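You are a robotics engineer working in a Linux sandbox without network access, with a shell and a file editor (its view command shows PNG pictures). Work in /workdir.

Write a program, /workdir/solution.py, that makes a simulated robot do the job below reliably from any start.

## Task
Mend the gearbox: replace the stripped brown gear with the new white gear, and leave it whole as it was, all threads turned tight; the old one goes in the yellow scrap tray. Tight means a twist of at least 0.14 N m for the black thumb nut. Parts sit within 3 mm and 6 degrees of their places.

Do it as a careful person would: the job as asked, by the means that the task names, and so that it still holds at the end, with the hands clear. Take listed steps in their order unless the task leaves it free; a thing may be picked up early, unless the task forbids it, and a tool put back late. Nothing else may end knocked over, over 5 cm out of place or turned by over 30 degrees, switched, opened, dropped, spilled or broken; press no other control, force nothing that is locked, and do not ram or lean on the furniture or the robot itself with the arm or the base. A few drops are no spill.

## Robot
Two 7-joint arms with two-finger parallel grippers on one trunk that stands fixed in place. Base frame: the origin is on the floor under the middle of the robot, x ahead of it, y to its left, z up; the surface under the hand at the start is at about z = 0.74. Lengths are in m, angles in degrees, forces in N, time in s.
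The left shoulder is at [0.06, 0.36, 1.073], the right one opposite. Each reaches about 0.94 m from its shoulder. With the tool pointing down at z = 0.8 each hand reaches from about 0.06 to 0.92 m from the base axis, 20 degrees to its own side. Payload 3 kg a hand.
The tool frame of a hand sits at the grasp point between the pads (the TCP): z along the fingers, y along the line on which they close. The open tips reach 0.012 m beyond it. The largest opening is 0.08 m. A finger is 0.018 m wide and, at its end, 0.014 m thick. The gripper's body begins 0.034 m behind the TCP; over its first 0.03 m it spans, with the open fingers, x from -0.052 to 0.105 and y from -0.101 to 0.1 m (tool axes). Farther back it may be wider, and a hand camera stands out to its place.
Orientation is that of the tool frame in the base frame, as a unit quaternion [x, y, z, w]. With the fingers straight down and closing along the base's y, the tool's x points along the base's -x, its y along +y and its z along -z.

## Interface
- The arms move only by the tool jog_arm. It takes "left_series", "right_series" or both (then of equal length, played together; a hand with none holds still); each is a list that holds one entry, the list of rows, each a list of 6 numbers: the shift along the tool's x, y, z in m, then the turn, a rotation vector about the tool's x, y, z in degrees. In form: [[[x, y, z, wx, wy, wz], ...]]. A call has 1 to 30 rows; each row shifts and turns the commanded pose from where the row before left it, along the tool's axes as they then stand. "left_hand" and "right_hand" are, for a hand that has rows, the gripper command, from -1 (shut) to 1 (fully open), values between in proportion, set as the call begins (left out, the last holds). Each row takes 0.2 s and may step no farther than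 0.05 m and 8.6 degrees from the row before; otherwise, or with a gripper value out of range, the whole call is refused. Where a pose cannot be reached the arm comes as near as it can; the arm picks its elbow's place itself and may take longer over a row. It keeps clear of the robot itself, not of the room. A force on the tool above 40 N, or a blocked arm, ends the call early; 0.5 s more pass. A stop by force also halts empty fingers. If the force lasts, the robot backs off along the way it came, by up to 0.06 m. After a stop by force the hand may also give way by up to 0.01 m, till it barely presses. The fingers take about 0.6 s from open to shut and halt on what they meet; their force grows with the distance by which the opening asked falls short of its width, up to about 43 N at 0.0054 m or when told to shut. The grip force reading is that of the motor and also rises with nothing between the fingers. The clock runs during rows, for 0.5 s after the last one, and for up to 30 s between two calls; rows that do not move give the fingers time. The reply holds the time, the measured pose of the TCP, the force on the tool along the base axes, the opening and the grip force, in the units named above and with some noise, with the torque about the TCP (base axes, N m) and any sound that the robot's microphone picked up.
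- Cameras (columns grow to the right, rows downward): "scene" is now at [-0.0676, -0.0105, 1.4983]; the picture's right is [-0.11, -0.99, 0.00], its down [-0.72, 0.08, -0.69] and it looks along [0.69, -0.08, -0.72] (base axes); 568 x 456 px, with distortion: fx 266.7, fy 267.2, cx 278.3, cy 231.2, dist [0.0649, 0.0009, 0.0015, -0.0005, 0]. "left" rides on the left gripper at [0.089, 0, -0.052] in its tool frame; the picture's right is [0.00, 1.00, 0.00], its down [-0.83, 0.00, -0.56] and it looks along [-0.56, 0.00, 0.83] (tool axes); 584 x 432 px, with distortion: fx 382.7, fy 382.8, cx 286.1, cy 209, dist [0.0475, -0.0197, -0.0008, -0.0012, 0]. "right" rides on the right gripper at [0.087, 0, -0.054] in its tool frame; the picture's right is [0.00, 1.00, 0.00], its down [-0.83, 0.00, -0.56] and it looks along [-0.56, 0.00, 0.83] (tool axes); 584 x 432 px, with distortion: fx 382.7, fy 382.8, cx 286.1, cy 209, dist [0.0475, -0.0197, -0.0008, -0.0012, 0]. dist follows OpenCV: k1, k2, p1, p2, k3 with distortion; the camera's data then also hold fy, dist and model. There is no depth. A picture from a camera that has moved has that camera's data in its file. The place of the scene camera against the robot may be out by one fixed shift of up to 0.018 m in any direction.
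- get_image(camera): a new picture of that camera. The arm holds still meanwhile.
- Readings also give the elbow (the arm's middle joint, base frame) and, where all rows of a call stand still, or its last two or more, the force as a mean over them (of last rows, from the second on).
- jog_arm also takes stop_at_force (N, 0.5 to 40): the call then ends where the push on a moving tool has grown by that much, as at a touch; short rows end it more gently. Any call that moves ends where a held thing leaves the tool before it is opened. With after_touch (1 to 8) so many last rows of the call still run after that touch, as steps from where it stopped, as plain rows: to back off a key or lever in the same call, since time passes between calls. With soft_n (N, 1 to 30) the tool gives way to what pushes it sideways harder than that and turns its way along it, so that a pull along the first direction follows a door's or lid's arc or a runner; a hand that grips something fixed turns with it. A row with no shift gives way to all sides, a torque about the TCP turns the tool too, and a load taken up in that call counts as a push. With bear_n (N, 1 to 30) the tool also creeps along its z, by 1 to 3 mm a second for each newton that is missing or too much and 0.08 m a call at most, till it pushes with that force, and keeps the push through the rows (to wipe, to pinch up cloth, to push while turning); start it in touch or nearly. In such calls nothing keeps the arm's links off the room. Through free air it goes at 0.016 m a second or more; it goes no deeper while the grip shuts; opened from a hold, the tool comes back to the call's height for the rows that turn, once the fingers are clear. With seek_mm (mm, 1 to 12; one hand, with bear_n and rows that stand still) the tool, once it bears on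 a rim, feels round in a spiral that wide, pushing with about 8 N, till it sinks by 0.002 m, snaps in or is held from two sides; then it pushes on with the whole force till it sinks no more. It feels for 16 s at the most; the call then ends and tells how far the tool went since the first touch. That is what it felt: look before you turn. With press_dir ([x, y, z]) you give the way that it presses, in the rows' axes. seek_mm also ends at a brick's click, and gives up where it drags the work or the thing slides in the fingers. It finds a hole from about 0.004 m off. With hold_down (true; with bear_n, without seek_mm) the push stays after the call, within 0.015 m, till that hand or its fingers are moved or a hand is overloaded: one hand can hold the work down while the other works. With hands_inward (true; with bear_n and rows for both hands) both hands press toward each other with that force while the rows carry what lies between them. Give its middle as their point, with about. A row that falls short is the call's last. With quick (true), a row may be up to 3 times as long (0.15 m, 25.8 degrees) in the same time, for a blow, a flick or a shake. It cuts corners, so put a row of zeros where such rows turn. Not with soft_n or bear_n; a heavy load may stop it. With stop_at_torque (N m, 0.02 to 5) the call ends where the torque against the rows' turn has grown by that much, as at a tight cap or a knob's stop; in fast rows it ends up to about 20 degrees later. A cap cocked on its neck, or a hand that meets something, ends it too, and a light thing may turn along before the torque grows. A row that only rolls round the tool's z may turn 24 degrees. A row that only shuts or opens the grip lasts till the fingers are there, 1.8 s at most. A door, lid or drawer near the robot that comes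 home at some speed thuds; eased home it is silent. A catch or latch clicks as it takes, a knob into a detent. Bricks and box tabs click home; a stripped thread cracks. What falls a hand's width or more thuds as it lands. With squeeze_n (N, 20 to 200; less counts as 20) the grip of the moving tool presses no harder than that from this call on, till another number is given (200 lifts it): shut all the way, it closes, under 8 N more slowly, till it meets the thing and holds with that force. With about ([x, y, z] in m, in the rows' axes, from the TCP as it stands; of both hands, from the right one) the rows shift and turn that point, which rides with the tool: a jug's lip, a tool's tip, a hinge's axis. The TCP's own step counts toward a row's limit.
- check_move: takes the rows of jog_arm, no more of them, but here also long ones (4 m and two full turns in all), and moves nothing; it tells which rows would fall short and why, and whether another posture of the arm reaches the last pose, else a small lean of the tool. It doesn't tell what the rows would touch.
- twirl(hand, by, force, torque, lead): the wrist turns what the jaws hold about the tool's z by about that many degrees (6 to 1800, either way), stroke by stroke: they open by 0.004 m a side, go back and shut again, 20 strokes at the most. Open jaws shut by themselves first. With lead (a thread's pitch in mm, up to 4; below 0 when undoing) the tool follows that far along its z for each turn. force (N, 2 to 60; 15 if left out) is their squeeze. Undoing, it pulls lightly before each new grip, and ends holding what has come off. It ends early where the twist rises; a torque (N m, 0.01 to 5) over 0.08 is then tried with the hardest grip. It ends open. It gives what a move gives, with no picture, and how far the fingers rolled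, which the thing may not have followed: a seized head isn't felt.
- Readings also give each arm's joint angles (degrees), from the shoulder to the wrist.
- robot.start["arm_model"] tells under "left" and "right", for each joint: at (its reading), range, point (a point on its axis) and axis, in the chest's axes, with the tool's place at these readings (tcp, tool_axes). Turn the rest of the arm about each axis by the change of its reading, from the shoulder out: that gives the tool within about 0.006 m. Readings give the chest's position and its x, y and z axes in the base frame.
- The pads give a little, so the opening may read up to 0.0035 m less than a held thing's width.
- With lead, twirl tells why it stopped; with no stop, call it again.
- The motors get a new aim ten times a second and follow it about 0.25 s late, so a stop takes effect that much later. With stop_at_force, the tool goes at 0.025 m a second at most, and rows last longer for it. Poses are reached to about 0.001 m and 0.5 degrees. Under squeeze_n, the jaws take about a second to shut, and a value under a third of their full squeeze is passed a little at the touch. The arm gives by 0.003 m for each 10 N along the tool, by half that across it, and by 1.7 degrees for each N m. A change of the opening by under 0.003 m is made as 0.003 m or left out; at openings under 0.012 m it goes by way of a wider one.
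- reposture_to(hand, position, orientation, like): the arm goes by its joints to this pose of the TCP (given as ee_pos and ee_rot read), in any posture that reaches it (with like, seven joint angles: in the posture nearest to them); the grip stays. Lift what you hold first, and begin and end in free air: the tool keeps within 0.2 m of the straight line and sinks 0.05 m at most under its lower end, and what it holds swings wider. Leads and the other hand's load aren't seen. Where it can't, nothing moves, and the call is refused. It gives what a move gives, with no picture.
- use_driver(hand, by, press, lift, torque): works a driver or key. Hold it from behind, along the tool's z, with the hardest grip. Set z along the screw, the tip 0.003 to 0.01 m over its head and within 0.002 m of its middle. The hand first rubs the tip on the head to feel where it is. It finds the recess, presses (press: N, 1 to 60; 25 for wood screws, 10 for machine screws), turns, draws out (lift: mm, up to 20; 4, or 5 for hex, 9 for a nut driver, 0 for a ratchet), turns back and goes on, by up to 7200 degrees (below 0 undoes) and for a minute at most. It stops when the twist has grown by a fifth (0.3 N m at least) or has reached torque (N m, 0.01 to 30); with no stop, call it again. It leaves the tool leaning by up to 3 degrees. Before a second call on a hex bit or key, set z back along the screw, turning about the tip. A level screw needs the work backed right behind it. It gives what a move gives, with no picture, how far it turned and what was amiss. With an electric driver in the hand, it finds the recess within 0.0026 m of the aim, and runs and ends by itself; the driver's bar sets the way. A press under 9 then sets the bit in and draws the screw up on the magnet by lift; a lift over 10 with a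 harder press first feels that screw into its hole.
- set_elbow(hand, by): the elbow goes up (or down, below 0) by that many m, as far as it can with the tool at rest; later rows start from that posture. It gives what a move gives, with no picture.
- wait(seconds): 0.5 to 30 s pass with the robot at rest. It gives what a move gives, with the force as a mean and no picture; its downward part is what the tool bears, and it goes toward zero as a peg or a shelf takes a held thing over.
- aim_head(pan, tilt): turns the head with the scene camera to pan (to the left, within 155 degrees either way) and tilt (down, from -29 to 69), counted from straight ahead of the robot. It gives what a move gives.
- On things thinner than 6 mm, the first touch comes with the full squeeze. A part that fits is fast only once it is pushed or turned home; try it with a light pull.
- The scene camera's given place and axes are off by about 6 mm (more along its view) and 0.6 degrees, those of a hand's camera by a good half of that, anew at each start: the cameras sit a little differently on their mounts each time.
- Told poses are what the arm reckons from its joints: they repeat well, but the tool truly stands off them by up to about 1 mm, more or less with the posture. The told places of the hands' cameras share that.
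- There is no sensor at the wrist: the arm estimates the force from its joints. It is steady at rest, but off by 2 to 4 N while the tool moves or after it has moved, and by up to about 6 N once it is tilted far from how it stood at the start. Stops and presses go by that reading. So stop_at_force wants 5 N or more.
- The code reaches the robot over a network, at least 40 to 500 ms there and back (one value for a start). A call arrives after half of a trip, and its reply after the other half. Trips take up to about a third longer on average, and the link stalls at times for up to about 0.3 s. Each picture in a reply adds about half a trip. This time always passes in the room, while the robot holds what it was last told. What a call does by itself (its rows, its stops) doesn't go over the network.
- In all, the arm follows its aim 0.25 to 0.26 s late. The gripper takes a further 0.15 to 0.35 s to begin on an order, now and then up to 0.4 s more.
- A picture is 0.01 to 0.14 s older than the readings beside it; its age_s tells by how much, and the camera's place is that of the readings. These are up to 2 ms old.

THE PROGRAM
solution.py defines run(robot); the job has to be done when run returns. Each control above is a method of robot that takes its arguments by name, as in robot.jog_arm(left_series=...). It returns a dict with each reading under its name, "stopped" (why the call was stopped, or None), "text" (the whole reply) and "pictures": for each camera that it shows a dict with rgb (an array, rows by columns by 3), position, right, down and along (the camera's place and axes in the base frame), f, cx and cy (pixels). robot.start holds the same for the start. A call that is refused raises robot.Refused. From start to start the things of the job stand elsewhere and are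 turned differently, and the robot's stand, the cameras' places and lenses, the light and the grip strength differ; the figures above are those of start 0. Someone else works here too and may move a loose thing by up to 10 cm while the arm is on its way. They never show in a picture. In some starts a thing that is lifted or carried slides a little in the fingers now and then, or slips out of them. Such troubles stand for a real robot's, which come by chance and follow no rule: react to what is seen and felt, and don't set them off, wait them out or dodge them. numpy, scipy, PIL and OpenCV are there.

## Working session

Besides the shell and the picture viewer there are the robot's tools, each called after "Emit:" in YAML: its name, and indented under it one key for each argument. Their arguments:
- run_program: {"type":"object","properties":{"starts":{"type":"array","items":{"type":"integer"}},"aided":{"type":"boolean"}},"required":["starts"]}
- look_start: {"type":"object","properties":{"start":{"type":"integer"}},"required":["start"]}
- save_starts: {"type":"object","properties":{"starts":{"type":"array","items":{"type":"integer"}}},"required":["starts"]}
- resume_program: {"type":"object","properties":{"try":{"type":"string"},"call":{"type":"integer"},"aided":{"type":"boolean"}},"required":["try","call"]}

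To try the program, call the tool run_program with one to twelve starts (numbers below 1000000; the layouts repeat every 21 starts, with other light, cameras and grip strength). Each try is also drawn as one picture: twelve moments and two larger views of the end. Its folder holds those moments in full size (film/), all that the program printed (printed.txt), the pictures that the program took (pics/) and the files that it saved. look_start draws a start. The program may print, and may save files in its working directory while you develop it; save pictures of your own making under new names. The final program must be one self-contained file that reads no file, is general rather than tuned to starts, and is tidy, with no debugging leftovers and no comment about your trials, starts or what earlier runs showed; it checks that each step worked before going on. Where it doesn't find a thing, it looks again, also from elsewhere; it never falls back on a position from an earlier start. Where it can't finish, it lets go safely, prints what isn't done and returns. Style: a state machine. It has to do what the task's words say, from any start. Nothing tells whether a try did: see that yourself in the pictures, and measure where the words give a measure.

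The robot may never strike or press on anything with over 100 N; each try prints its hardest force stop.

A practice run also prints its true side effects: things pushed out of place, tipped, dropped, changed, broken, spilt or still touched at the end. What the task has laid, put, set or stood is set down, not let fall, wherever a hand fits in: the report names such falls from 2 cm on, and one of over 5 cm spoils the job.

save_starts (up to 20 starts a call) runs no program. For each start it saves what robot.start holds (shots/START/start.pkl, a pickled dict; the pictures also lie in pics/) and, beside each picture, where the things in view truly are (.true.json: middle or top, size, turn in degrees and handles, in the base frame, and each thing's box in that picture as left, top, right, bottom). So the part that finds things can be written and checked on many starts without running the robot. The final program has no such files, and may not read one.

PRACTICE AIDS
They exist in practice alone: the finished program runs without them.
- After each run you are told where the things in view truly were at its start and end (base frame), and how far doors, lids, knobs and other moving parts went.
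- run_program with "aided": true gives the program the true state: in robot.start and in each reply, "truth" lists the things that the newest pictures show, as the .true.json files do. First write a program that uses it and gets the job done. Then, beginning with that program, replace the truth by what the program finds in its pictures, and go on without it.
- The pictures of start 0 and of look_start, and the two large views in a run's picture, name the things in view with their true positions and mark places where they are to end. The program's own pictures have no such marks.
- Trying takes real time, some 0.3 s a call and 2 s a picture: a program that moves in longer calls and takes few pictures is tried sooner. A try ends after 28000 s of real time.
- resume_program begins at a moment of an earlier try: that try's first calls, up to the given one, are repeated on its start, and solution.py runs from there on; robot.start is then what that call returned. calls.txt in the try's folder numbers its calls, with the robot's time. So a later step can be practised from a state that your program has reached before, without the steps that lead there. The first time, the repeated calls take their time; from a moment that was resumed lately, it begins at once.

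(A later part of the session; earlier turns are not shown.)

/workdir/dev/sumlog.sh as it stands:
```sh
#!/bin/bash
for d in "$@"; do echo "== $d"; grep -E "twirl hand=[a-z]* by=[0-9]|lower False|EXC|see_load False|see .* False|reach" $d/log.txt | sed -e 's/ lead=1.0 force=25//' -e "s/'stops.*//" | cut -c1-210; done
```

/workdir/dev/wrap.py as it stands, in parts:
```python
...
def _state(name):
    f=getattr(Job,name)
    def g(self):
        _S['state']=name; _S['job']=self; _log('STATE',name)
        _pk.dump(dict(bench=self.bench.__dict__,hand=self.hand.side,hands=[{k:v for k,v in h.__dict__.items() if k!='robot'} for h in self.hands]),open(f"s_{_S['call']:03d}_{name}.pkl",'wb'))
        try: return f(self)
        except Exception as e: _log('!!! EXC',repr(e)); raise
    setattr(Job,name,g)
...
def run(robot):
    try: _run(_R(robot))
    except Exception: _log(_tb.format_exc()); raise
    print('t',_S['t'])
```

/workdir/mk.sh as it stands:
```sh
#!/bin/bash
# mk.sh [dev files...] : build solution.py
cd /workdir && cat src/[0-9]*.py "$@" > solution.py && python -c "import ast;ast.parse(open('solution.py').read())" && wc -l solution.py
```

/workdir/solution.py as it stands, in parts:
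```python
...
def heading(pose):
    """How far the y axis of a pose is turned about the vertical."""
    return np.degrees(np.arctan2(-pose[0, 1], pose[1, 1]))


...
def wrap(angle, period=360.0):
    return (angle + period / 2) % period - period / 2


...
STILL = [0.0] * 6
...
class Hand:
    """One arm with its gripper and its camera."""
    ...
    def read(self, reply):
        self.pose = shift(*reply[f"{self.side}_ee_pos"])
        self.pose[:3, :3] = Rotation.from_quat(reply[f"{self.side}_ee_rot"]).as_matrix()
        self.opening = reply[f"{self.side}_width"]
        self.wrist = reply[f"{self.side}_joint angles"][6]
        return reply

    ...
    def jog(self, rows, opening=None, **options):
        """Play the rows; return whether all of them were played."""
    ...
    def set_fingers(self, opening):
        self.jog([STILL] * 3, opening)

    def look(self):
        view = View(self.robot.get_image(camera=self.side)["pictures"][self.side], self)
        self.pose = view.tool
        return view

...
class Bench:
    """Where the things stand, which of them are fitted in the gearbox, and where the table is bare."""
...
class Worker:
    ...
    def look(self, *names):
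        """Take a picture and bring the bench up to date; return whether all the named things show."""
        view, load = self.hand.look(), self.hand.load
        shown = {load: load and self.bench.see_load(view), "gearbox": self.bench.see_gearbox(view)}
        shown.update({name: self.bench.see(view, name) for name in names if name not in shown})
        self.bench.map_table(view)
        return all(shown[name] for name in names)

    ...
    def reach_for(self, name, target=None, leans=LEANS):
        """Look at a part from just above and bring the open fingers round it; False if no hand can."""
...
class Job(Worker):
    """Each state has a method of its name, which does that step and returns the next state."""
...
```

Emit:
run_program:
  starts: [107,108,110,111,113,114,115,116,118,119,120,122]
  aided: true

```text
start 107: the program ran to its end; ended at 604 s after 140 calls; force stops 0; side effects: none; picture: runs/015_start107/film.png
truly, at the start (base frame, m): new white gear middle [0.711, 0.146, 0.751], turned -177.0 degrees; large green gear middle [0.735, -0.029, 0.766], turned -90.0 degrees; clear gearbox cover middle [0.735, -0.022, 0.788], turned -90.0 degrees; black thumb nut middle [0.735, -0.072, 0.79], turned -90.0 degrees; stripped brown gear middle [0.735, 0.002, 0.765], turned -90.0 degrees; scrap top [0.664, -0.164, 0.744], turned -90.0 degrees; yellow scrap tray middle [0.664, -0.164, 0.751], turned -90.0 degrees; white block middle [0.838, 0.144, 0.752], turned -22.0 degrees; green block middle [0.843, 0.196, 0.752], turned -39.0 degrees; orange block middle [0.843, 0.092, 0.752], turned -5.0 degrees; front carton flap middle [0.878, 0.337, 0.825], turned to 25.0 degrees (shut 180.0, open 0.0)
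truly, at the end (base frame, m): new white gear middle [0.735, 0.002, 0.765], turned -123.0 degrees; large green gear middle [0.735, -0.029, 0.766], turned -105.0 degrees; clear gearbox cover middle [0.735, -0.021, 0.788], turned -90.0 degrees; black thumb nut middle [0.735, -0.072, 0.79], turned 108.0 degrees; stripped brown gear middle [0.662, -0.163, 0.755], turned -106.0 degrees; scrap top [0.664, -0.164, 0.744], turned -90.0 degrees
truly, parts that move: front carton flap turns from 180 (shut) to 0 (open) degrees: 25 at the start, 25 to 25 on the way, 25 at the end; belt speed dial turns from -120 (shut) to 120 (open) degrees: 0 at the start, 0 to 0 on the way, 0 at the end; right carton flap turns from 180 (shut) to 0 (open) degrees: 38 at the start, 38 to 38 on the way, 38 at the end; belt toggle switch turns from 0 (shut) to 25 (open) degrees: 0 at the start, 0 to 0 on the way, 0 at the end; parts scale tare button slides from 0 (shut) to 2 (open) mm: -0 at the start, -0 to -0 on the way, -0 at the end
The gearbox is mended.
t 603.6

start 108: the program ran to its end; ended at 586 s after 143 calls; force stops 0; side effects: none; picture: runs/015_start108/film.png
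truly, at the start (base frame, m): new white gear middle [0.611, 0.022, 0.751], turned 83.0 degrees; large green gear middle [0.685, 0.071, 0.766], turned -90.0 degrees; clear gearbox cover middle [0.685, 0.078, 0.788], turned -90.0 degrees; black thumb nut middle [0.685, 0.028, 0.79], turned -90.0 degrees; stripped brown gear middle [0.685, 0.102, 0.765], turned -90.0 degrees; scrap top [0.64, -0.097, 0.744], turned -80.0 degrees; yellow scrap tray middle [0.64, -0.097, 0.751], turned -80.0 degrees; parts scale tare button middle [0.824, -0.275, 0.759], slid to -0.0 (shut 0.0, open 0.002); cross screwdriver middle [0.795, -0.06, 0.755], turned -82.0 degrees; front carton flap middle [0.828, 0.437, 0.825], turned to 25.0 degrees (shut 180.0, open 0.0); green block middle [0.793, 0.296, 0.752], turned -39.0 degrees; parts scale middle [0.91, -0.22, 0.749], turned -90.0 degrees; white block middle [0.788, 0.244, 0.752], turned -22.0 degrees; right carton flap middle [0.902, 0.356, 0.827], turned to 38.0 degrees (shut 180.0, open 0.0); red block middle [0.835, 0.3, 0.752], turned -90.0 degrees; orange block middle [0.793, 0.192, 0.752], turned -5.0 degrees
truly, at the end (base frame, m): new white gear middle [0.685, 0.102, 0.765], turned 98.0 degrees; large green gear middle [0.685, 0.071, 0.766], turned -53.0 degrees; clear gearbox cover middle [0.685, 0.079, 0.788], turned -89.0 degrees; black thumb nut middle [0.685, 0.028, 0.79], turned 129.0 degrees; stripped brown gear middle [0.639, -0.098, 0.755], turned -96.0 degrees; scrap top [0.64, -0.097, 0.744], turned -80.0 degrees
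truly, parts that move: parts scale tare button slides from 0 (shut) to 2 (open) mm: -0 at the start, -0 to -0 on the way, -0 at the end; front carton flap turns from 180 (shut) to 0 (open) degrees: 25 at the start, 25 to 25 on the way, 25 at the end; right carton flap turns from 180 (shut) to 0 (open) degrees: 38 at the start, 38 to 38 on the way, 38 at the end; left carton flap turns from 180 (shut) to 0 (open) degrees: -0 at the start, -0 to -0 on the way, -0 at the end; belt speed dial turns from -120 (shut) to 120 (open) degrees: 0 at the start, 0 to 0 on the way, 0 at the end; belt toggle switch turns from 0 (shut) to 25 (open) degrees: 0 at the start, 0 to 0 on the way, 0 at the end
The gearbox is mended.
t 585.7

start 110: the program ran to its end; ended at 579 s after 142 calls; force stops 0; side effects: none; picture: runs/015_start110/film.png
truly, at the start (base frame, m): new white gear middle [0.577, 0.015, 0.751], turned 48.0 degrees; large green gear middle [0.685, 0.071, 0.766], turned -90.0 degrees; clear gearbox cover middle [0.685, 0.078, 0.788], turned -90.0 degrees; black thumb nut middle [0.685, 0.028, 0.79], turned -90.0 degrees; stripped brown gear middle [0.685, 0.102, 0.765], turned -90.0 degrees; scrap top [0.575, -0.096, 0.744], turned -90.0 degrees; white block middle [0.788, 0.244, 0.752], turned -22.0 degrees; green block middle [0.793, 0.296, 0.752], turned -39.0 degrees; front carton flap middle [0.828, 0.437, 0.825], turned to 25.0 degrees (shut 180.0, open 0.0); orange block middle [0.793, 0.192, 0.752], turned -5.0 degrees; yellow scrap tray middle [0.575, -0.096, 0.751], turned -90.0 degrees; red block middle [0.835, 0.3, 0.752], turned -90.0 degrees; parts scale tare button middle [0.824, -0.275, 0.759], slid to -0.0 (shut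 0.0, open 0.002); right carton flap middle [0.902, 0.356, 0.827], turned to 38.0 degrees (shut 180.0, open 0.0); yellow block middle [0.84, 0.248, 0.752], turned -73.0 degrees; blue block middle [0.835, 0.196, 0.752], turned -56.0 degrees
truly, at the end (base frame, m): new white gear middle [0.685, 0.102, 0.765], turned 49.0 degrees; large green gear middle [0.685, 0.071, 0.766], turned -60.0 degrees; clear gearbox cover middle [0.685, 0.078, 0.788], turned -91.0 degrees; black thumb nut middle [0.685, 0.028, 0.79], turned 99.0 degrees; stripped brown gear middle [0.573, -0.095, 0.755], turned -106.0 degrees; scrap top [0.575, -0.096, 0.744], turned -90.0 degrees
truly, parts that move: front carton flap turns from 180 (shut) to 0 (open) degrees: 25 at the start, 25 to 25 on the way, 25 at the end; parts scale tare button slides from 0 (shut) to 2 (open) mm: -0 at the start, -0 to -0 on the way, -0 at the end; right carton flap turns from 180 (shut) to 0 (open) degrees: 38 at the start, 38 to 38 on the way, 38 at the end; belt speed dial turns from -120 (shut) to 120 (open) degrees: 0 at the start, 0 to 0 on the way, 0 at the end; belt toggle switch turns from 0 (shut) to 25 (open) degrees: 0 at the start, 0 to 0 on the way, 0 at the end
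The gearbox is mended.
t 578.9

start 111: the program ran to its end; ended at 596 s after 140 calls; force stops 0; side effects: none; picture: runs/015_start111/film.png
truly, at the start (base frame, m): new white gear middle [0.557, 0.082, 0.751], turned -173.0 degrees; large green gear middle [0.685, -0.029, 0.766], turned -90.0 degrees; clear gearbox cover middle [0.685, -0.022, 0.788], turned -90.0 degrees; black thumb nut middle [0.685, -0.072, 0.79], turned -90.0 degrees; stripped brown gear middle [0.685, 0.002, 0.765], turned -90.0 degrees; scrap top [0.575, -0.199, 0.744], turned -84.0 degrees; yellow scrap tray middle [0.575, -0.199, 0.751], turned -84.0 degrees; green block middle [0.793, 0.196, 0.752], turned -39.0 degrees; white block middle [0.788, 0.144, 0.752], turned -22.0 degrees; front carton flap middle [0.828, 0.337, 0.825], turned to 25.0 degrees (shut 180.0, open 0.0); orange block middle [0.793, 0.092, 0.752], turned -5.0 degrees; red block middle [0.835, 0.2, 0.752], turned -90.0 degrees; yellow block middle [0.84, 0.148, 0.752], turned -73.0 degrees; right carton flap middle [0.902, 0.256, 0.827], turned to 38.0 degrees (shut 180.0, open 0.0); blue block middle [0.835, 0.096, 0.752], turned -56.0 degrees; cross screwdriver middle [0.795, -0.16, 0.755], turned -82.0 degrees
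truly, at the end (base frame, m): new white gear middle [0.685, 0.002, 0.765], turned -155.0 degrees; large green gear middle [0.685, -0.029, 0.766], turned -90.0 degrees; clear gearbox cover middle [0.685, -0.022, 0.788], turned -90.0 degrees; black thumb nut middle [0.685, -0.072, 0.79], turned 149.0 degrees; stripped brown gear middle [0.576, -0.199, 0.755], turned -100.0 degrees; scrap top [0.575, -0.199, 0.744], turned -84.0 degrees; yellow scrap tray middle [0.575, -0.199, 0.751], turned -84.0 degrees
truly, parts that move: front carton flap turns from 180 (shut) to 0 (open) degrees: 25 at the start, 25 to 25 on the way, 25 at the end; right carton flap turns from 180 (shut) to 0 (open) degrees: 38 at the start, 38 to 38 on the way, 38 at the end; belt speed dial turns from -120 (shut) to 120 (open) degrees: 0 at the start, 0 to 0 on the way, 0 at the end; belt toggle switch turns from 0 (shut) to 25 (open) degrees: 0 at the start, 0 to 0 on the way, 0 at the end; parts scale tare button slides from 0 (shut) to 2 (open) mm: -0 at the start, -0 to -0 on the way, -0 at the end
The gearbox is mended.
t 596.3

start 113: the program ran to its end; ended at 595 s after 139 calls; force stops 0; side effects: none; picture: runs/015_start113/film.png
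truly, at the start (base frame, m): new white gear middle [0.604, 0.192, 0.751], turned 132.0 degrees; large green gear middle [0.685, 0.021, 0.766], turned -90.0 degrees; clear gearbox cover middle [0.685, 0.028, 0.788], turned -90.0 degrees; black thumb nut middle [0.685, -0.022, 0.79], turned -90.0 degrees; stripped brown gear middle [0.685, 0.052, 0.765], turned -90.0 degrees; scrap top [0.683, -0.157, 0.744], turned 174.0 degrees; yellow scrap tray middle [0.683, -0.157, 0.751], turned 174.0 degrees; cross screwdriver middle [0.795, -0.11, 0.755], turned -82.0 degrees; parts scale tare button middle [0.824, -0.325, 0.759], slid to -0.0 (shut 0.0, open 0.002)
truly, at the end (base frame, m): new white gear middle [0.685, 0.052, 0.765], turned 114.0 degrees; large green gear middle [0.685, 0.021, 0.766], turned -90.0 degrees; clear gearbox cover middle [0.685, 0.028, 0.788], turned -90.0 degrees; black thumb nut middle [0.685, -0.022, 0.79], turned 85.0 degrees; stripped brown gear middle [0.681, -0.156, 0.755], turned -112.0 degrees; scrap top [0.683, -0.157, 0.744], turned 174.0 degrees
truly, parts that move: parts scale tare button slides from 0 (shut) to 2 (open) mm: -0 at the start, -0 to -0 on the way, -0 at the end; belt speed dial turns from -120 (shut) to 120 (open) degrees: 0 at the start, 0 to 0 on the way, 0 at the end; belt toggle switch turns from 0 (shut) to 25 (open) degrees: 0 at the start, 0 to 0 on the way, 0 at the end; right carton flap turns from 180 (shut) to 0 (open) degrees: 38 at the start, 38 to 38 on the way, 38 at the end; front carton flap turns from 180 (shut) to 0 (open) degrees: 25 at the start, 25 to 25 on the way, 25 at the end
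The gearbox is mended.
t 595.2

start 114: the program ran to its end; ended at 590 s after 138 calls; force stops 0; side effects: none; picture: runs/015_start114/film.png
truly, at the start (base frame, m): new white gear middle [0.67, 0.067, 0.751], turned 10.0 degrees; large green gear middle [0.735, -0.079, 0.766], turned -90.0 degrees; clear gearbox cover middle [0.735, -0.072, 0.788], turned -90.0 degrees; black thumb nut middle [0.735, -0.122, 0.79], turned -90.0 degrees; stripped brown gear middle [0.735, -0.048, 0.765], turned -90.0 degrees; scrap top [0.655, -0.306, 0.744], turned -64.0 degrees; yellow scrap tray middle [0.655, -0.306, 0.751], turned -64.0 degrees; cross screwdriver middle [0.845, -0.21, 0.755], turned -82.0 degrees; front carton flap middle [0.878, 0.287, 0.825], turned to 25.0 degrees (shut 180.0, open 0.0); green block middle [0.843, 0.146, 0.752], turned -39.0 degrees; white block middle [0.838, 0.094, 0.752], turned -22.0 degrees; parts scale tare button middle [0.874, -0.425, 0.759], slid to -0.0 (shut 0.0, open 0.002); orange block middle [0.843, 0.042, 0.752], turned -5.0 degrees; red block middle [0.885, 0.15, 0.752], turned -90.0 degrees; yellow block middle [0.89, 0.098, 0.752], turned -73.0 degrees; right carton flap middle [0.952, 0.206, 0.827], turned to 38.0 degrees (shut 180.0, open 0.0)
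truly, at the end (base frame, m): new white gear middle [0.735, -0.048, 0.765], turned 25.0 degrees; large green gear middle [0.735, -0.079, 0.766], turned -45.0 degrees; clear gearbox cover middle [0.735, -0.071, 0.788], turned -90.0 degrees; black thumb nut middle [0.735, -0.122, 0.79], turned 109.0 degrees; stripped brown gear middle [0.654, -0.307, 0.755], turned -121.0 degrees; scrap top [0.655, -0.306, 0.744], turned -64.0 degrees; yellow scrap tray middle [0.655, -0.306, 0.751], turned -64.0 degrees
truly, parts that move: front carton flap turns from 180 (shut) to 0 (open) degrees: 25 at the start, 25 to 25 on the way, 25 at the end; parts scale tare button slides from 0 (shut) to 2 (open) mm: -0 at the start, -0 to -0 on the way, -0 at the end; right carton flap turns from 180 (shut) to 0 (open) degrees: 38 at the start, 38 to 38 on the way, 38 at the end; belt speed dial turns from -120 (shut) to 120 (open) degrees: 0 at the start, 0 to 0 on the way, 0 at the end; belt toggle switch turns from 0 (shut) to 25 (open) degrees: 0 at the start, 0 to 0 on the way, 0 at the end
The gearbox is mended.
t 590.3

start 115: the program ran to its end; ended at 633 s after 141 calls; force stops 0; side effects: none; picture: runs/015_start115/film.png
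truly, at the start (base frame, m): new white gear middle [0.592, 0.201, 0.751], turned -4.0 degrees; large green gear middle [0.735, 0.071, 0.766], turned -90.0 degrees; clear gearbox cover middle [0.735, 0.078, 0.788], turned -90.0 degrees; black thumb nut middle [0.735, 0.028, 0.79], turned -90.0 degrees; stripped brown gear middle [0.735, 0.102, 0.765], turned -90.0 degrees; scrap top [0.71, -0.081, 0.744], turned -123.0 degrees; yellow scrap tray middle [0.71, -0.081, 0.751], turned -123.0 degrees; cross screwdriver middle [0.845, -0.06, 0.755], turned -82.0 degrees; white block middle [0.838, 0.244, 0.752], turned -22.0 degrees; green block middle [0.843, 0.296, 0.752], turned -39.0 degrees; orange block middle [0.843, 0.192, 0.752], turned -5.0 degrees; front carton flap middle [0.878, 0.437, 0.825], turned to 25.0 degrees (shut 180.0, open 0.0); blue block middle [0.885, 0.196, 0.752], turned -56.0 degrees; red block middle [0.885, 0.3, 0.752], turned -90.0 degrees; yellow block middle [0.89, 0.248, 0.752], turned -73.0 degrees; parts scale tare button middle [0.874, -0.275, 0.759], slid to -0.0 (shut 0.0, open 0.002)
truly, at the end (base frame, m): new white gear middle [0.735, 0.102, 0.765], turned 49.0 degrees; large green gear middle [0.735, 0.071, 0.766], turned -90.0 degrees; clear gearbox cover middle [0.735, 0.078, 0.788], turned -90.0 degrees; black thumb nut middle [0.735, 0.028, 0.79], turned 80.0 degrees; stripped brown gear middle [0.708, -0.083, 0.755], turned -16.0 degrees; scrap top [0.71, -0.081, 0.744], turned -123.0 degrees
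truly, parts that move: front carton flap turns from 180 (shut) to 0 (open) degrees: 25 at the start, 25 to 25 on the way, 25 at the end; parts scale tare button slides from 0 (shut) to 2 (open) mm: -0 at the start, -0 to -0 on the way, -0 at the end; belt speed dial turns from -120 (shut) to 120 (open) degrees: 0 at the start, 0 to 0 on the way, 0 at the end; belt toggle switch turns from 0 (shut) to 25 (open) degrees: 0 at the start, 0 to 0 on the way, 0 at the end; right carton flap turns from 180 (shut) to 0 (open) degrees: 38 at the start, 38 to 38 on the way, 38 at the end
The gearbox is mended.
t 633.0

start 116: the program ran to its end; ended at 580 s after 142 calls; force stops 0; side effects: none; picture: runs/015_start116/film.png
truly, at the start (base frame, m): new white gear middle [0.63, 0.034, 0.751], turned 157.0 degrees; large green gear middle [0.735, 0.071, 0.766], turned -90.0 degrees; clear gearbox cover middle [0.735, 0.078, 0.788], turned -90.0 degrees; black thumb nut middle [0.735, 0.028, 0.79], turned -90.0 degrees; stripped brown gear middle [0.735, 0.102, 0.765], turned -90.0 degrees; scrap top [0.631, -0.133, 0.744], turned -95.0 degrees; yellow scrap tray middle [0.631, -0.133, 0.751], turned -95.0 degrees; cross screwdriver middle [0.845, -0.06, 0.755], turned -82.0 degrees; parts scale tare button middle [0.874, -0.275, 0.759], slid to -0.0 (shut 0.0, open 0.002); white block middle [0.838, 0.244, 0.752], turned -22.0 degrees; orange block middle [0.843, 0.192, 0.752], turned -5.0 degrees; green block middle [0.843, 0.296, 0.752], turned -39.0 degrees; parts scale middle [0.96, -0.22, 0.749], turned -90.0 degrees; blue block middle [0.885, 0.196, 0.752], turned -56.0 degrees
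truly, at the end (base frame, m): new white gear middle [0.735, 0.102, 0.765], turned -155.0 degrees; large green gear middle [0.735, 0.071, 0.766], turned -105.0 degrees; clear gearbox cover middle [0.735, 0.078, 0.788], turned -90.0 degrees; black thumb nut middle [0.735, 0.028, 0.79], turned 89.0 degrees; stripped brown gear middle [0.631, -0.133, 0.755], turned -37.0 degrees; scrap top [0.631, -0.133, 0.744], turned -95.0 degrees
truly, parts that move: parts scale tare button slides from 0 (shut) to 2 (open) mm: -0 at the start, -0 to -0 on the way, -0 at the end; belt speed dial turns from -120 (shut) to 120 (open) degrees: 0 at the start, 0 to 0 on the way, 0 at the end; belt toggle switch turns from 0 (shut) to 25 (open) degrees: 0 at the start, 0 to 0 on the way, 0 at the end; right carton flap turns from 180 (shut) to 0 (open) degrees: 38 at the start, 38 to 38 on the way, 38 at the end
The gearbox is mended.
t 580.4

start 118: the program ran to its end; ended at 595 s after 140 calls; force stops 0; side effects: none; picture: runs/015_start118/film.png
truly, at the start (base frame, m): new white gear middle [0.551, 0.067, 0.751], turned 32.0 degrees; large green gear middle [0.685, 0.021, 0.766], turned -90.0 degrees; clear gearbox cover middle [0.685, 0.028, 0.788], turned -90.0 degrees; black thumb nut middle [0.685, -0.022, 0.79], turned -90.0 degrees; stripped brown gear middle [0.685, 0.052, 0.765], turned -90.0 degrees; scrap top [0.661, -0.192, 0.744], turned -74.0 degrees; white block middle [0.788, 0.194, 0.752], turned -22.0 degrees; green block middle [0.793, 0.246, 0.752], turned -39.0 degrees; front carton flap middle [0.828, 0.387, 0.825], turned to 25.0 degrees (shut 180.0, open 0.0); orange block middle [0.793, 0.142, 0.752], turned -5.0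 degrees; right carton flap middle [0.902, 0.306, 0.827], turned to 38.0 degrees (shut 180.0, open 0.0); red block middle [0.835, 0.25, 0.752], turned -90.0 degrees; yellow block middle [0.84, 0.198, 0.752], turned -73.0 degrees; yellow scrap tray middle [0.661, -0.192, 0.751], turned -74.0 degrees; blue block middle [0.835, 0.146, 0.752], turned -56.0 degrees; belt toggle switch middle [0.945, 0.125, 0.792], turned to 0.0 degrees (shut 0.0, open 25.0)
truly, at the end (base frame, m): new white gear middle [0.685, 0.052, 0.765], turned 33.0 degrees; large green gear middle [0.685, 0.021, 0.766], turned -45.0 degrees; clear gearbox cover middle [0.685, 0.029, 0.788], turned -90.0 degrees; black thumb nut middle [0.685, -0.022, 0.79], turned 148.0 degrees; stripped brown gear middle [0.66, -0.191, 0.755], turned -115.0 degrees; scrap top [0.661, -0.192, 0.744], turned -74.0 degrees
truly, parts that move: front carton flap turns from 180 (shut) to 0 (open) degrees: 25 at the start, 25 to 25 on the way, 25 at the end; right carton flap turns from 180 (shut) to 0 (open) degrees: 38 at the start, 38 to 38 on the way, 38 at the end; belt toggle switch turns from 0 (shut) to 25 (open) degrees: 0 at the start, 0 to 0 on the way, 0 at the end; parts scale tare button slides from 0 (shut) to 2 (open) mm: -0 at the start, -0 to -0 on the way, -0 at the end; belt speed dial turns from -120 (shut) to 120 (open) degrees: 0 at the start, 0 to 0 on the way, 0 at the end
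While trying to lay the thumb nut aside: the nut has slipped out of the fingers.
The gearbox is mended.
t 594.9

start 119: the program ran to its end; ended at 572 s after 141 calls; force stops 0; side effects: none; picture: runs/015_start119/film.png
truly, at the start (base frame, m): new white gear middle [0.629, 0.176, 0.751], turned -16.0 degrees; large green gear middle [0.735, -0.029, 0.766], turned -90.0 degrees; clear gearbox cover middle [0.735, -0.022, 0.788], turned -90.0 degrees; black thumb nut middle [0.735, -0.072, 0.79], turned -90.0 degrees; stripped brown gear middle [0.735, 0.002, 0.765], turned -90.0 degrees; scrap top [0.622, -0.039, 0.744], turned 71.0 degrees; front carton flap middle [0.878, 0.337, 0.825], turned to 25.0 degrees (shut 180.0, open 0.0); green block middle [0.843, 0.196, 0.752], turned -39.0 degrees; white block middle [0.838, 0.144, 0.752], turned -22.0 degrees; right carton flap middle [0.952, 0.256, 0.827], turned to 38.0 degrees (shut 180.0, open 0.0); orange block middle [0.843, 0.092, 0.752], turned -5.0 degrees; red block middle [0.885, 0.2, 0.752], turned -90.0 degrees; yellow block middle [0.89, 0.148, 0.752], turned -73.0 degrees; yellow scrap tray middle [0.622, -0.039, 0.751], turned 71.0 degrees; cross screwdriver middle [0.845, -0.16, 0.755], turned -82.0 degrees; blue block middle [0.885, 0.096, 0.752], turned -56.0 degrees
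truly, at the end (base frame, m): new white gear middle [0.735, 0.002, 0.765], turned -17.0 degrees; large green gear middle [0.735, -0.029, 0.766], turned -60.0 degrees; clear gearbox cover middle [0.735, -0.022, 0.788], turned -90.0 degrees; black thumb nut middle [0.735, -0.072, 0.79], turned 107.0 degrees; stripped brown gear middle [0.62, -0.04, 0.755], turned -93.0 degrees; scrap top [0.622, -0.039, 0.744], turned 71.0 degrees
truly, parts that move: front carton flap turns from 180 (shut) to 0 (open) degrees: 25 at the start, 25 to 25 on the way, 25 at the end; right carton flap turns from 180 (shut) to 0 (open) degrees: 38 at the start, 38 to 38 on the way, 38 at the end; belt speed dial turns from -120 (shut) to 120 (open) degrees: 0 at the start, 0 to 0 on the way, 0 at the end; belt toggle switch turns from 0 (shut) to 25 (open) degrees: 0 at the start, 0 to 0 on the way, 0 at the end; parts scale tare button slides from 0 (shut) to 2 (open) mm: -0 at the start, -0 to -0 on the way, -0 at the end
The gearbox is mended.
t 572.3

start 120: the program ran to its end; ended at 617 s after 137 calls; force stops 0; side effects: none; picture: runs/015_start120/film.png
truly, at the start (base frame, m): new white gear middle [0.785, 0.364, 0.751], turned 5.0 degrees; large green gear middle [0.785, 0.121, 0.766], turned -90.0 degrees; clear gearbox cover middle [0.785, 0.128, 0.788], turned -90.0 degrees; black thumb nut middle [0.785, 0.078, 0.79], turned -90.0 degrees; stripped brown gear middle [0.785, 0.152, 0.765], turned -90.0 degrees; scrap top [0.664, 0.176, 0.744], turned -21.0 degrees; yellow scrap tray middle [0.664, 0.176, 0.751], turned -21.0 degrees
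truly, at the end (base frame, m): new white gear middle [0.785, 0.152, 0.765], turned 57.0 degrees; large green gear middle [0.785, 0.121, 0.766], turned -105.0 degrees; clear gearbox cover middle [0.785, 0.128, 0.788], turned -90.0 degrees; black thumb nut middle [0.785, 0.078, 0.79], turned -75.0 degrees; stripped brown gear middle [0.663, 0.178, 0.755], turned -5.0 degrees; scrap top [0.664, 0.176, 0.744], turned -21.0 degrees
truly, parts that move: belt speed dial turns from -120 (shut) to 120 (open) degrees: 0 at the start, 0 to 0 on the way, 0 at the end; parts scale tare button slides from 0 (shut) to 2 (open) mm: -0 at the start, -0 to -0 on the way, -0 at the end; belt toggle switch turns from 0 (shut) to 25 (open) degrees: 0 at the start, 0 to 0 on the way, 0 at the end
The gearbox is mended.
t 616.9

start 122: the program ran to its end; ended at 603 s after 136 calls; force stops 0; side effects: none; picture: runs/015_start122/film.png
truly, at the start (base frame, m): new white gear middle [0.656, 0.252, 0.751], turned 50.0 degrees; large green gear middle [0.735, 0.121, 0.766], turned -90.0 degrees; clear gearbox cover middle [0.735, 0.128, 0.788], turned -90.0 degrees; black thumb nut middle [0.735, 0.078, 0.79], turned -90.0 degrees; stripped brown gear middle [0.735, 0.152, 0.765], turned -90.0 degrees; scrap top [0.65, -0.045, 0.744], turned -113.0 degrees; yellow scrap tray middle [0.65, -0.045, 0.751], turned -113.0 degrees; parts scale tare button middle [0.874, -0.225, 0.759], slid to -0.0 (shut 0.0, open 0.002); cross screwdriver middle [0.845, -0.01, 0.755], turned -82.0 degrees
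truly, at the end (base frame, m): new white gear middle [0.735, 0.152, 0.765], turned 98.0 degrees; large green gear middle [0.735, 0.121, 0.766], turned -105.0 degrees; clear gearbox cover middle [0.735, 0.128, 0.788], turned -90.0 degrees; black thumb nut middle [0.735, 0.078, 0.79], turned -80.0 degrees; stripped brown gear middle [0.649, -0.045, 0.755], turned -38.0 degrees; scrap top [0.65, -0.045, 0.744], turned -113.0 degrees
truly, parts that move: parts scale tare button slides from 0 (shut) to 2 (open) mm: -0 at the start, -0 to -0 on the way, -0 at the end; belt speed dial turns from -120 (shut) to 120 (open) degrees: 0 at the start, 0 to 0 on the way, 0 at the end; belt toggle switch turns from 0 (shut) to 25 (open) degrees: 0 at the start, 0 to 0 on the way, 0 at the end; front carton flap turns from 180 (shut) to 0 (open) degrees: 25 at the start, 25 to 25 on the way, 25 at the end
The gearbox is mended.
t 602.6
```

```bash
cd /workdir; grep -n -B14 -A32 "EXC" runs/015_start118/log.txt | cut -c1-250; dev/sumlog.sh runs/015_start* | grep -v twirl
```

```text
70- 222.5 #33      twirl hand=right by=-1800 lead=-1.0 force=30 -> 684.9 -21.7 70.0 w=20.2 f=[0.6, -0.3, -1.6] j7=-188.6 STOP it has come off its thread and is still held ['fingers rolled: -390.0', 'strokes: 3']
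71- 223.9 #34      jog_arm right_series=3 stop_at_force=12 -> 685.0 -21.3 84.9 w=20.0 f=[2.1, 0.3, -1.3] j7=-188.8  
72- 223.9 #34  STATE park_nut
73- 223.9 #34    free_spot (600.0 10.0 0.0 h-1.6 t0.0) 0.5s
74- 231.2 #35      jog_arm right_series=30 -> 600.0 9.2 84.6 w=20.0 f=[1.1, -0.4, -0.8] j7=35.9  
75- 231.2 #36    LOOK v013 right (599.9 9.3 84.7 h-1.3 t0.1) load nut
76- 231.2 #36        measure nut 64 q=0.67 (598.8 9.4 69.1 h2.6 t0.1) from (599.9 9.3 69.7 h-1.3 t0.1) TRUE(600 9 68 y133 t0)
77- 231.2 #36        measure nut 61 q=0.49 (603.3 9.2 66.2 h-5.8 t10.0) from (602.5 9.3 69.9 h-1.3 t10.1) TRUE(600 9 68 y133 t0)
78- 231.2 #36        measure nut 63 q=0.75 (601.0 9.4 67.7 h2.5 t1.4) from (601.2 9.3 69.8 h-1.3 t5.1) TRUE(600 9 68 y133 t0)
79- 231.2 #36        measure nut 63 q=0.79 (599.9 9.4 68.4 h2.6 t0.4) from (599.9 9.3 69.7 h-1.3 t0.1) TRUE(600 9 68 y133 t0)
80- 231.2 #36        measure nut 65 q=0.48 (598.7 9.3 69.0 h5.2 t3.8) from (598.6 9.3 69.8 h-1.3 t4.9) TRUE(600 9 68 y133 t0)
81- 231.2 #36      see_load True [ -0.01   0.05 -16.35] tilt 0.3 0.5s
82- 231.2 #36        measure gearbox 114 q=0.96 (684.3 20.7 0.4 h-0.2 t0.1) from (684.3 20.7 0.3 h-0.2 t0.1) 
83- 236.0 #37      jog_arm right_series=20 stop_at_force=7 -> 600.6 10.1 26.5 w=0.0 f=[0.6, 0.8, 2.1] j7=39.7 STOP stopped in row 14 (right hand): the held thing left the tool; the commanded pose is now the mea 
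84: 236.0 #37  !!! EXC Setback('the nut has slipped out of the fingers')
85- 236.0 #37  STATE recover
86- 237.6 #38      jog_arm right_series=4 -> 600.4 10.0 81.9 w=0.0 f=[0.2, -0.6, 0.2] j7=39.8  
87- 239.5 #39      jog_arm right_series=6 right_hand=1.0 -> 600.6 9.6 110.4 w=79.9 f=[0.6, 0.5, -0.5] j7=3.9  
88- 239.5 #40    LOOK v014 right (600.3 9.7 110.3 h34.4 t0.0) load None
89- 239.5 #40        measure gearbox 163 q=0.91 (684.3 20.8 0.3 h-0.1 t0.1) from (684.3 20.7 0.3 h-0.2 t0.1) 
90- 239.5 #40        measure nut 72 q=0.78 (599.9 9.7 0.1 h-0.3 t0.0) from (600.5 10.1 0.0 h-1.7 t0.0) TRUE(600 9 0 y130 t0)
91- 239.5 #40      see nut True ['brown gear', 'green gear', 'cover'] 0.0s
92- 239.5 #40  STATE park_nut
93- 239.5 #40  STATE park_cover
94- 239.5 #40    choose cover 2.7 right (684.4 36.2 58.2 h-0.1 t0.1) 0.0s
95- 242.2 #41      jog_arm right_series=6 right_hand=-0.25 -> 684.2 37.1 102.4 w=30.1 f=[-0.6, -0.5, -1.2] j7=33.2  
96- 242.2 #42    LOOK v015 right (684.3 37.1 102.7 h-0.3 t0.3) load None
97- 242.2 #42        measure gearbox 206 q=0.83 (684.7 21.0 0.5 h-0.1 t0.1) from (684.3 20.7 0.3 h-0.2 t0.1) 
98- 242.2 #42        measure cover 146 q=0.91 (684.6 21.2 38.7 h-0.3 t0.3) from (684.7 21.0 38.5 h-0.1 t0.1) TRUE(685 28 38 y-90 t0)
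99- 242.2 #42      see cover True ['brown gear', 'green gear', 'cover'] 0.1s
100- 245.7 #43      jog_arm right_series=10 stop_at_force=8.0 -> 685.2 35.8 59.0 w=30.1 f=[0.7, 0.2, 1.6] j7=32.8  
101- 247.5 #44      jog_arm right_series=3 right_hand=-1.0 -> 685.0 36.1 59.3 w=14.1 f=[0.5, 1.3, 1.9] j7=32.9  
102- 249.7 #45      jog_arm right_series=7 stop_at_force=12 -> 685.5 35.4 89.9 w=14.1 f=[0.2, -0.1, -1.1] j7=32.8  
103- 249.7 #45    free_spot (570.0 -190.0 0.0 h-0.1 t0.0) 0.0s
104- 252.5 #46      jog_arm right_series=10 -> 570.3 -174.1 90.5 w=14.1 f=[-0.2, 0.6, -1.0] j7=19.8  
105- 252.5 #47    LOOK v016 right (570.3 -174.2 90.3 h-0.2 t0.1) load cover
106- 252.5 #47        measure cover 94 q=0.87 (570.0 -189.5 69.4 h-0.4 t0.1) from (570.0 -189.0 69.6 h-0.2 t0.1) TRUE(570 -183 68 y-90 t0)
107- 252.5 #47        measure cover 96 q=0.50 (574.3 -189.6 69.7 h-0.6 t14.8) from (575.3 -189.5 70.3 h-0.2 t15.0) TRUE(570 -183 68 y-90 t0)
108- 252.5 #47        measure cover 91 q=0.49 (575.7 -189.6 66.2 h-0.5 t10.1) from (573.6 -189.5 69.9 h-0.2 t10.0) TRUE(570 -183 68 y-90 t0)
109- 252.5 #47        measure cover 93 q=0.61 (571.2 -189.4 69.6 h-0.2 t3.6) from (571.8 -189.5 69.7 h-0.2 t5.0) TRUE(570 -183 68 y-90 t0)
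110- 252.5 #47        measure cover 94 q=0.86 (570.1 -189.5 69.4 h-0.4 t0.1) from (570.0 -189.5 69.6 h-0.2 t0.1) TRUE(570 -183 68 y-90 t0)
111- 252.5 #47        measure cover 99 q=0.63 (569.0 -189.5 69.6 h-0.6 t2.6) from (568.2 -189.5 69.7 h-0.2 t5.0) TRUE(570 -183 68 y-90 t0)
112- 252.5 #47        measure cover 99 q=0.44 (567.5 -189.6 67.4 h-0.6 t9.9) from (566.4 -189.5 70.0 h-0.2 t10.0) TRUE(570 -183 68 y-90 t0)
113- 252.5 #47        measure cover 103 q=0.44 (568.0 -189.6 63.5 h-0.7 t15.2) from (564.7 -189.5 70.4 h-0.2 t15.0) TRUE(570 -183 68 y-90 t0)
114- 252.5 #47      see_load True [ -0.14 -15.26 -20.86] tilt 0.2 0.9s
115- 252.5 #47        measure gearbox 61 q=0.98 (684.8 20.5 0.3 h-0.1 t0.1) from (684.3 20.7 0.3 h-0.2 t0.1) 
116- 258.8 #48      jog_arm right_series=20 stop_at_force=7 -> 570.5 -174.2 21.4 w=14.1 f=[-0.9, -1.6, 1.4] j7=19.4 STOP stopped in row 20 (right hand): the force on the tool changed by as much as was asked; the comm 
== runs/015_start107
== runs/015_start108
== runs/015_start110
== runs/015_start111
== runs/015_start113
== runs/015_start114
== runs/015_start115
== runs/015_start116
== runs/015_start118
 236.0 #37  !!! EXC Setback('the nut has slipped out of the fingers')
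== runs/015_start119
== runs/015_start120
== runs/015_start122
```

```bash
cd /workdir && ls dev; ls runs/015_start107/s_*; grep -h "twirl hand=[a-z]* by=[0-9]" runs/015_start1*/log.txt | cut -c1-260 | sed -e 's/ lead=1.0 force=25 torque=0.25//' -e "s/'stops.*//" | grep STOP; tail -8 runs/015_start107/calls.txt | cut -c1-200
```

```text
base.py
data1.py
ex1.py
ex2.py
ex3.py
ex4.py
ex5.py
ex6.py
ex7.py
g.pkl
lay.py
meas.py
meas2.py
meas3.py
mounts.pkl
off.py
sumlog.sh
t1.py
t10.py
t11.py
t12.py
t13.py
t14.py
t15.py
t16.py
t17.py
t2.py
t20.py
t21.py
t3.py
t4.py
t5.py
t6.py
t7.py
t8.py
t9.py
v1.py
vt.py
wrap.py
runs/015_start107/s_000_survey.pkl
runs/015_start107/s_020_undo_nut.pkl
runs/015_start107/s_033_park_nut.pkl
runs/015_start107/s_039_park_cover.pkl
runs/015_start107/s_050_park_green.pkl
runs/015_start107/s_061_scrap_brown.pkl
runs/015_start107/s_074_fit_white.pkl
runs/015_start107/s_088_fit_green.pkl
runs/015_start107/s_101_fit_cover.pkl
runs/015_start107/s_115_fit_nut.pkl
runs/015_start107/s_126_tighten.pkl
runs/015_start107/s_136_inspect.pkl
runs/015_start107/s_139_withdraw.pkl
 595.2 #134     twirl hand=right by=1800 -> 735.5 -72.8 58.6 w=32.2 f=[1.0, -0.5, 0.7] j7=-53.3 STOP the twist at the wrist rose to the torque asked for ['fingers rolled: 474.0', 'strokes: 6']
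 577.6 #137     twirl hand=right by=1800 -> 685.4 27.5 58.2 w=32.2 f=[0.5, -1.1, 0.0] j7=41.4 STOP the twist at the wrist rose to the torque asked for ['fingers rolled: 433.0', 'strokes: 5']
 570.5 #136     twirl hand=right by=1800 -> 685.2 27.9 57.9 w=33.0 f=[-0.1, -0.5, 0.1] j7=-53.0 STOP the twist at the wrist rose to the torque asked for ['fingers rolled: 475.0', 'strokes: 6']
 589.1 #134     twirl hand=right by=1800 -> 684.8 -73.1 58.9 w=32.3 f=[0.0, -0.3, -0.2] j7=-6.4 STOP the twist at the wrist rose to the torque asked for ['fingers rolled: 432.0', 'strokes: 6']
 582.9 #132     twirl hand=left by=1800 -> 684.8 -21.9 57.4 w=32.9 f=[0.2, 0.4, 0.0] j7=-55.7 STOP the twist at the wrist rose to the torque asked for ['fingers rolled: 601.0', 'strokes: 8']
 582.9 #132     twirl hand=right by=1800 -> 735.6 -122.4 59.9 w=33.0 f=[-0.3, 1.1, -1.2] j7=36.0 STOP the twist at the wrist rose to the torque asked for ['fingers rolled: 432.0', 'strokes: 6']
 619.2 #134     twirl hand=left by=1800 -> 735.1 28.0 59.6 w=33.0 f=[0.5, -0.7, 0.5] j7=-67.4 STOP the twist at the wrist rose to the torque asked for ['fingers rolled: 791.0', 'strokes: 7']
 573.4 #136     twirl hand=right by=1800 -> 735.0 27.6 58.4 w=32.5 f=[-0.7, 0.3, -1.4] j7=48.1 STOP the twist at the wrist rose to the torque asked for ['fingers rolled: 422.0', 'strokes: 6']
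 586.9 #134     twirl hand=right by=1800 -> 685.5 -21.7 57.6 w=32.1 f=[1.1, 0.0, 0.3] j7=29.9 STOP the twist at the wrist rose to the torque asked for ['fingers rolled: 432.0', 'strokes: 6']
 564.7 #135     twirl hand=right by=1800 -> 734.3 -71.9 57.0 w=32.1 f=[-1.7, 0.7, 0.0] j7=41.4 STOP the twist at the wrist rose to the torque asked for ['fingers rolled: 422.0', 'strokes: 6']
 607.9 #131     twirl hand=left by=1800 -> 785.2 77.6 57.8 w=32.0 f=[1.9, 1.3, 3.2] j7=-50.1 STOP the twist at the wrist rose to the torque asked for ['fingers rolled: 589.0', 'strokes: 6']
 593.7 #130     twirl hand=left by=1800 -> 735.0 77.8 58.8 w=32.4 f=[0.4, 1.2, -0.4] j7=-33.6 STOP the twist at the wrist rose to the torque asked for ['fingers rolled: 394.0', 'strokes: 6']
133 546.9 s jog_arm
134 595.2 s twirl
135 596.5 s jog_arm
136 596.6 s get_image
137 599.7 s jog_arm
138 599.8 s get_image
139 600.3 s get_image
140 603.6 s jog_arm
```

```bash
cd /workdir && cat > dev/mkres.py <<'E'
"""mkres.py state.pkl experiment.py : solution.py for resume_program"""
import sys,zlib,base64,subprocess
blob=base64.b64encode(zlib.compress(open(sys.argv[1],'rb').read())).decode()
open('/workdir/tmp/_state.py','w').write(f'''
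import zlib as _z, base64 as _b
def restore(robot):
    d=_pk.loads(_z.decompress(_b.b64decode("{blob}")))
    job=Job.__new__(Job); job.bench=Bench(); job.bench.__dict__.update(d['bench']); job.hands=[]
    for h in d['hands']:
        hand=Hand.__new__(Hand); hand.__dict__.update(h); hand.robot=robot; job.hands.append(hand)
    job.hand=[h for h in job.hands if h.side==d['hand']][0]; job.first_views=[]; _S['job']=job
    return job
''')
subprocess.run(['/workdir/mk.sh','dev/wrap.py','tmp/_state.py',sys.argv[2]])
E
cat > dev/x1.py <<'E'
def _run(robot):
    job=restore(robot); h=job.hand
    job.reach_for('nut',leans=(0,))
    def tq(tag):
        r=robot.wait(seconds=1.0); t=r[h.side+'_torque'][2]
        v=h.look(); tr=_S['truth'].get('black thumb nut')
        print(tag,'tz',t,'tool',round(heading(h.pose),1),'nut',tr and tr['yaw'])
        return t
    tq('open')
    h.set_fingers(0.0); tq('shut')
    for k in range(8):
        h.jog([[0,0,0,0,0,-1.0],STILL]); tq(f'undo {k}')
    for k in range(3):
        h.jog([[0,0,0,0,0,-4.0],STILL]); tq(f'undo+ {k}')
    for k in range(4):
        h.jog([[0,0,0,0,0,4.0],STILL]); tq(f'tight+ {k}')
    for k in range(16):
        h.jog([[0,0,0,0,0,2.0],STILL]); t=tq(f'tight {k}')
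E
python dev/mkres.py runs/015_start107/s_136_inspect.pkl dev/x1.py
```

```text
1465 solution.py
```

Emit:
resume_program:
  try: "runs/015_start107"
  call: 136
  aided: true

```text
start 107: the program ran to its end; ended at 700 s after 101 calls; force stops 0; side effects: gb nut is still touched; picture: runs/016_start107/film.png
truly, at the start (base frame, m): new white gear middle [0.711, 0.146, 0.751], turned -177.0 degrees; large green gear middle [0.735, -0.029, 0.766], turned -90.0 degrees; clear gearbox cover middle [0.735, -0.022, 0.788], turned -90.0 degrees; black thumb nut middle [0.735, -0.072, 0.79], turned -90.0 degrees; stripped brown gear middle [0.735, 0.002, 0.765], turned -90.0 degrees; scrap top [0.664, -0.164, 0.744], turned -90.0 degrees; yellow scrap tray middle [0.664, -0.164, 0.751], turned -90.0 degrees; white block middle [0.838, 0.144, 0.752], turned -22.0 degrees; green block middle [0.843, 0.196, 0.752], turned -39.0 degrees; orange block middle [0.843, 0.092, 0.752], turned -5.0 degrees; front carton flap middle [0.878, 0.337, 0.825], turned to 25.0 degrees (shut 180.0, open 0.0)
truly, at the end (base frame, m): new white gear middle [0.735, 0.002, 0.765], turned -123.0 degrees; large green gear middle [0.735, -0.029, 0.766], turned -105.0 degrees; clear gearbox cover middle [0.735, -0.021, 0.788], turned -90.0 degrees; black thumb nut middle [0.735, -0.072, 0.79], turned 95.0 degrees; stripped brown gear middle [0.662, -0.163, 0.755], turned -106.0 degrees; scrap top [0.664, -0.164, 0.744], turned -90.0 degrees; yellow scrap tray middle [0.664, -0.164, 0.751], turned -90.0 degrees; cross screwdriver middle [0.845, -0.16, 0.755], turned -82.0 degrees; orange block middle [0.843, 0.092, 0.752], turned -5.0 degrees; blue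 block middle [0.885, 0.096, 0.752], turned -56.0 degrees; white block middle [0.838, 0.144, 0.752], turned -22.0 degrees; yellow block middle [0.89, 0.148, 0.752], turned -73.0 degrees; belt speed dial middle [0.995, 0.026, 0.786], turned to 0.0 degrees (shut -120.0, open 120.0); green block middle [0.843, 0.196, 0.752], turned -39.0 degrees; red block middle [0.885, 0.2, 0.752], turned -90.0 degrees; parts scale middle [0.96, -0.32, 0.749], turned -90.0 degrees
truly, parts that move: front carton flap turns from 180 (shut) to 0 (open) degrees: 25 at the start, 25 to 25 on the way, 25 at the end; belt speed dial turns from -120 (shut) to 120 (open) degrees: 0 at the start, 0 to 0 on the way, 0 at the end; right carton flap turns from 180 (shut) to 0 (open) degrees: 38 at the start, 38 to 38 on the way, 38 at the end; parts scale tare button slides from 0 (shut) to 2 (open) mm: -0 at the start, -0 to -0 on the way, -0 at the end
open tz 0.04 tool 23.2 nut 108.0
shut tz 0.06 tool 23.1 nut 108.0
undo 0 tz -0.02 tool 24.2 nut 109.0
undo 1 tz -0.04 tool 25.2 nut 110.0
undo 2 tz 0.15 tool 26.1 nut 111.0
undo 3 tz 0.01 tool 27.1 nut 112.0
undo 4 tz 0.14 tool 28.2 nut 113.0
undo 5 tz -0.06 tool 29.4 nut 115.0
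undo 6 tz 0.03 tool 30.2 nut 116.0
undo 7 tz 0.0 tool 31.2 nut 117.0
undo+ 0 tz -0.05 tool 35.1 nut 121.0
undo+ 1 tz 0.06 tool 39.2 nut 125.0
undo+ 2 tz 0.07 tool 43.3 nut 129.0
tight+ 0 tz 0.04 tool 39.4 nut 126.0
tight+ 1 tz -0.03 tool 35.4 nut 122.0
tight+ 2 tz -0.05 tool 31.2 nut 118.0
tight+ 3 tz 0.0 tool 27.3 nut 115.0
tight 0 tz 0.17 tool 25.3 nut 113.0
tight 1 tz 0.0 tool 23.5 nut 112.0
tight 2 tz 0.06 tool 21.5 nut 110.0
tight 3 tz 0.08 tool 19.5 nut 109.0
tight 4 tz 0.17 tool 17.4 nut 107.0
tight 5 tz 0.04 tool 15.4 nut 106.0
tight 6 tz 0.07 tool 13.6 nut 105.0
tight 7 tz 0.09 tool 11.6 nut 103.0
tight 8 tz 0.13 tool 9.4 nut 102.0
tight 9 tz 0.22 tool 7.4 nut 101.0
tight 10 tz 0.29 tool 5.6 nut 99.0
tight 11 tz 0.17 tool 3.5 nut 98.0
tight 12 tz 0.07 tool 1.6 nut 96.0
tight 13 tz 0.13 tool -0.4 nut 95.0
tight 14 tz 0.2 tool -2.4 nut 95.0
tight 15 tz 0.14 tool -4.5 nut 95.0
t 700.1
```

```bash
cd /workdir && cat > dev/x1.py <<'E'
def _run(robot):
    job=restore(robot); h=job.hand
    job.reach_for('nut',leans=(0,))
    def tq(tag,n=16):
        rs=[robot.wait(seconds=0.5) for _ in range(n)]; t=np.array([r[h.side+'_torque'][2] for r in rs])
        v=h.look(); tr=_S['truth'].get('black thumb nut')
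        print(tag,f'tz {t.mean():.3f} sd {t.std():.3f} halves {t[:n//2].mean():.2f} {t[n//2:].mean():.2f} tool',round(heading(h.pose),1),'nut',tr and tr['yaw'],'grip',rs[-1][h.side+'_grip_force'],rs[-1][h.side+'_width'],rs[-1][h.side+'_wrist_force'])
    tq('open',30)
    h.set_fingers(0.0); tq('shut')
    for k in range(6):
        h.jog([[0,0,0,0,0,1.0]]); tq(f'tight {k}')
    for k in range(6):
        h.jog([[0,0,0,0,0,4.0]]); tq(f'tight+ {k}')
    h.set_fingers(0.032); tq('open',30)
    h.set_fingers(0.0)
    for k in range(6):
        h.jog([[0,0,0,0,0,-1.0]]); tq(f'undo {k}')
    for k in range(6):
        h.jog([[0,0,0,0,0,-5.0]]); tq(f'undo+ {k}')
E
python dev/mkres.py runs/015_start107/s_136_inspect.pkl dev/x1.py
```

```text
1466 solution.py
```

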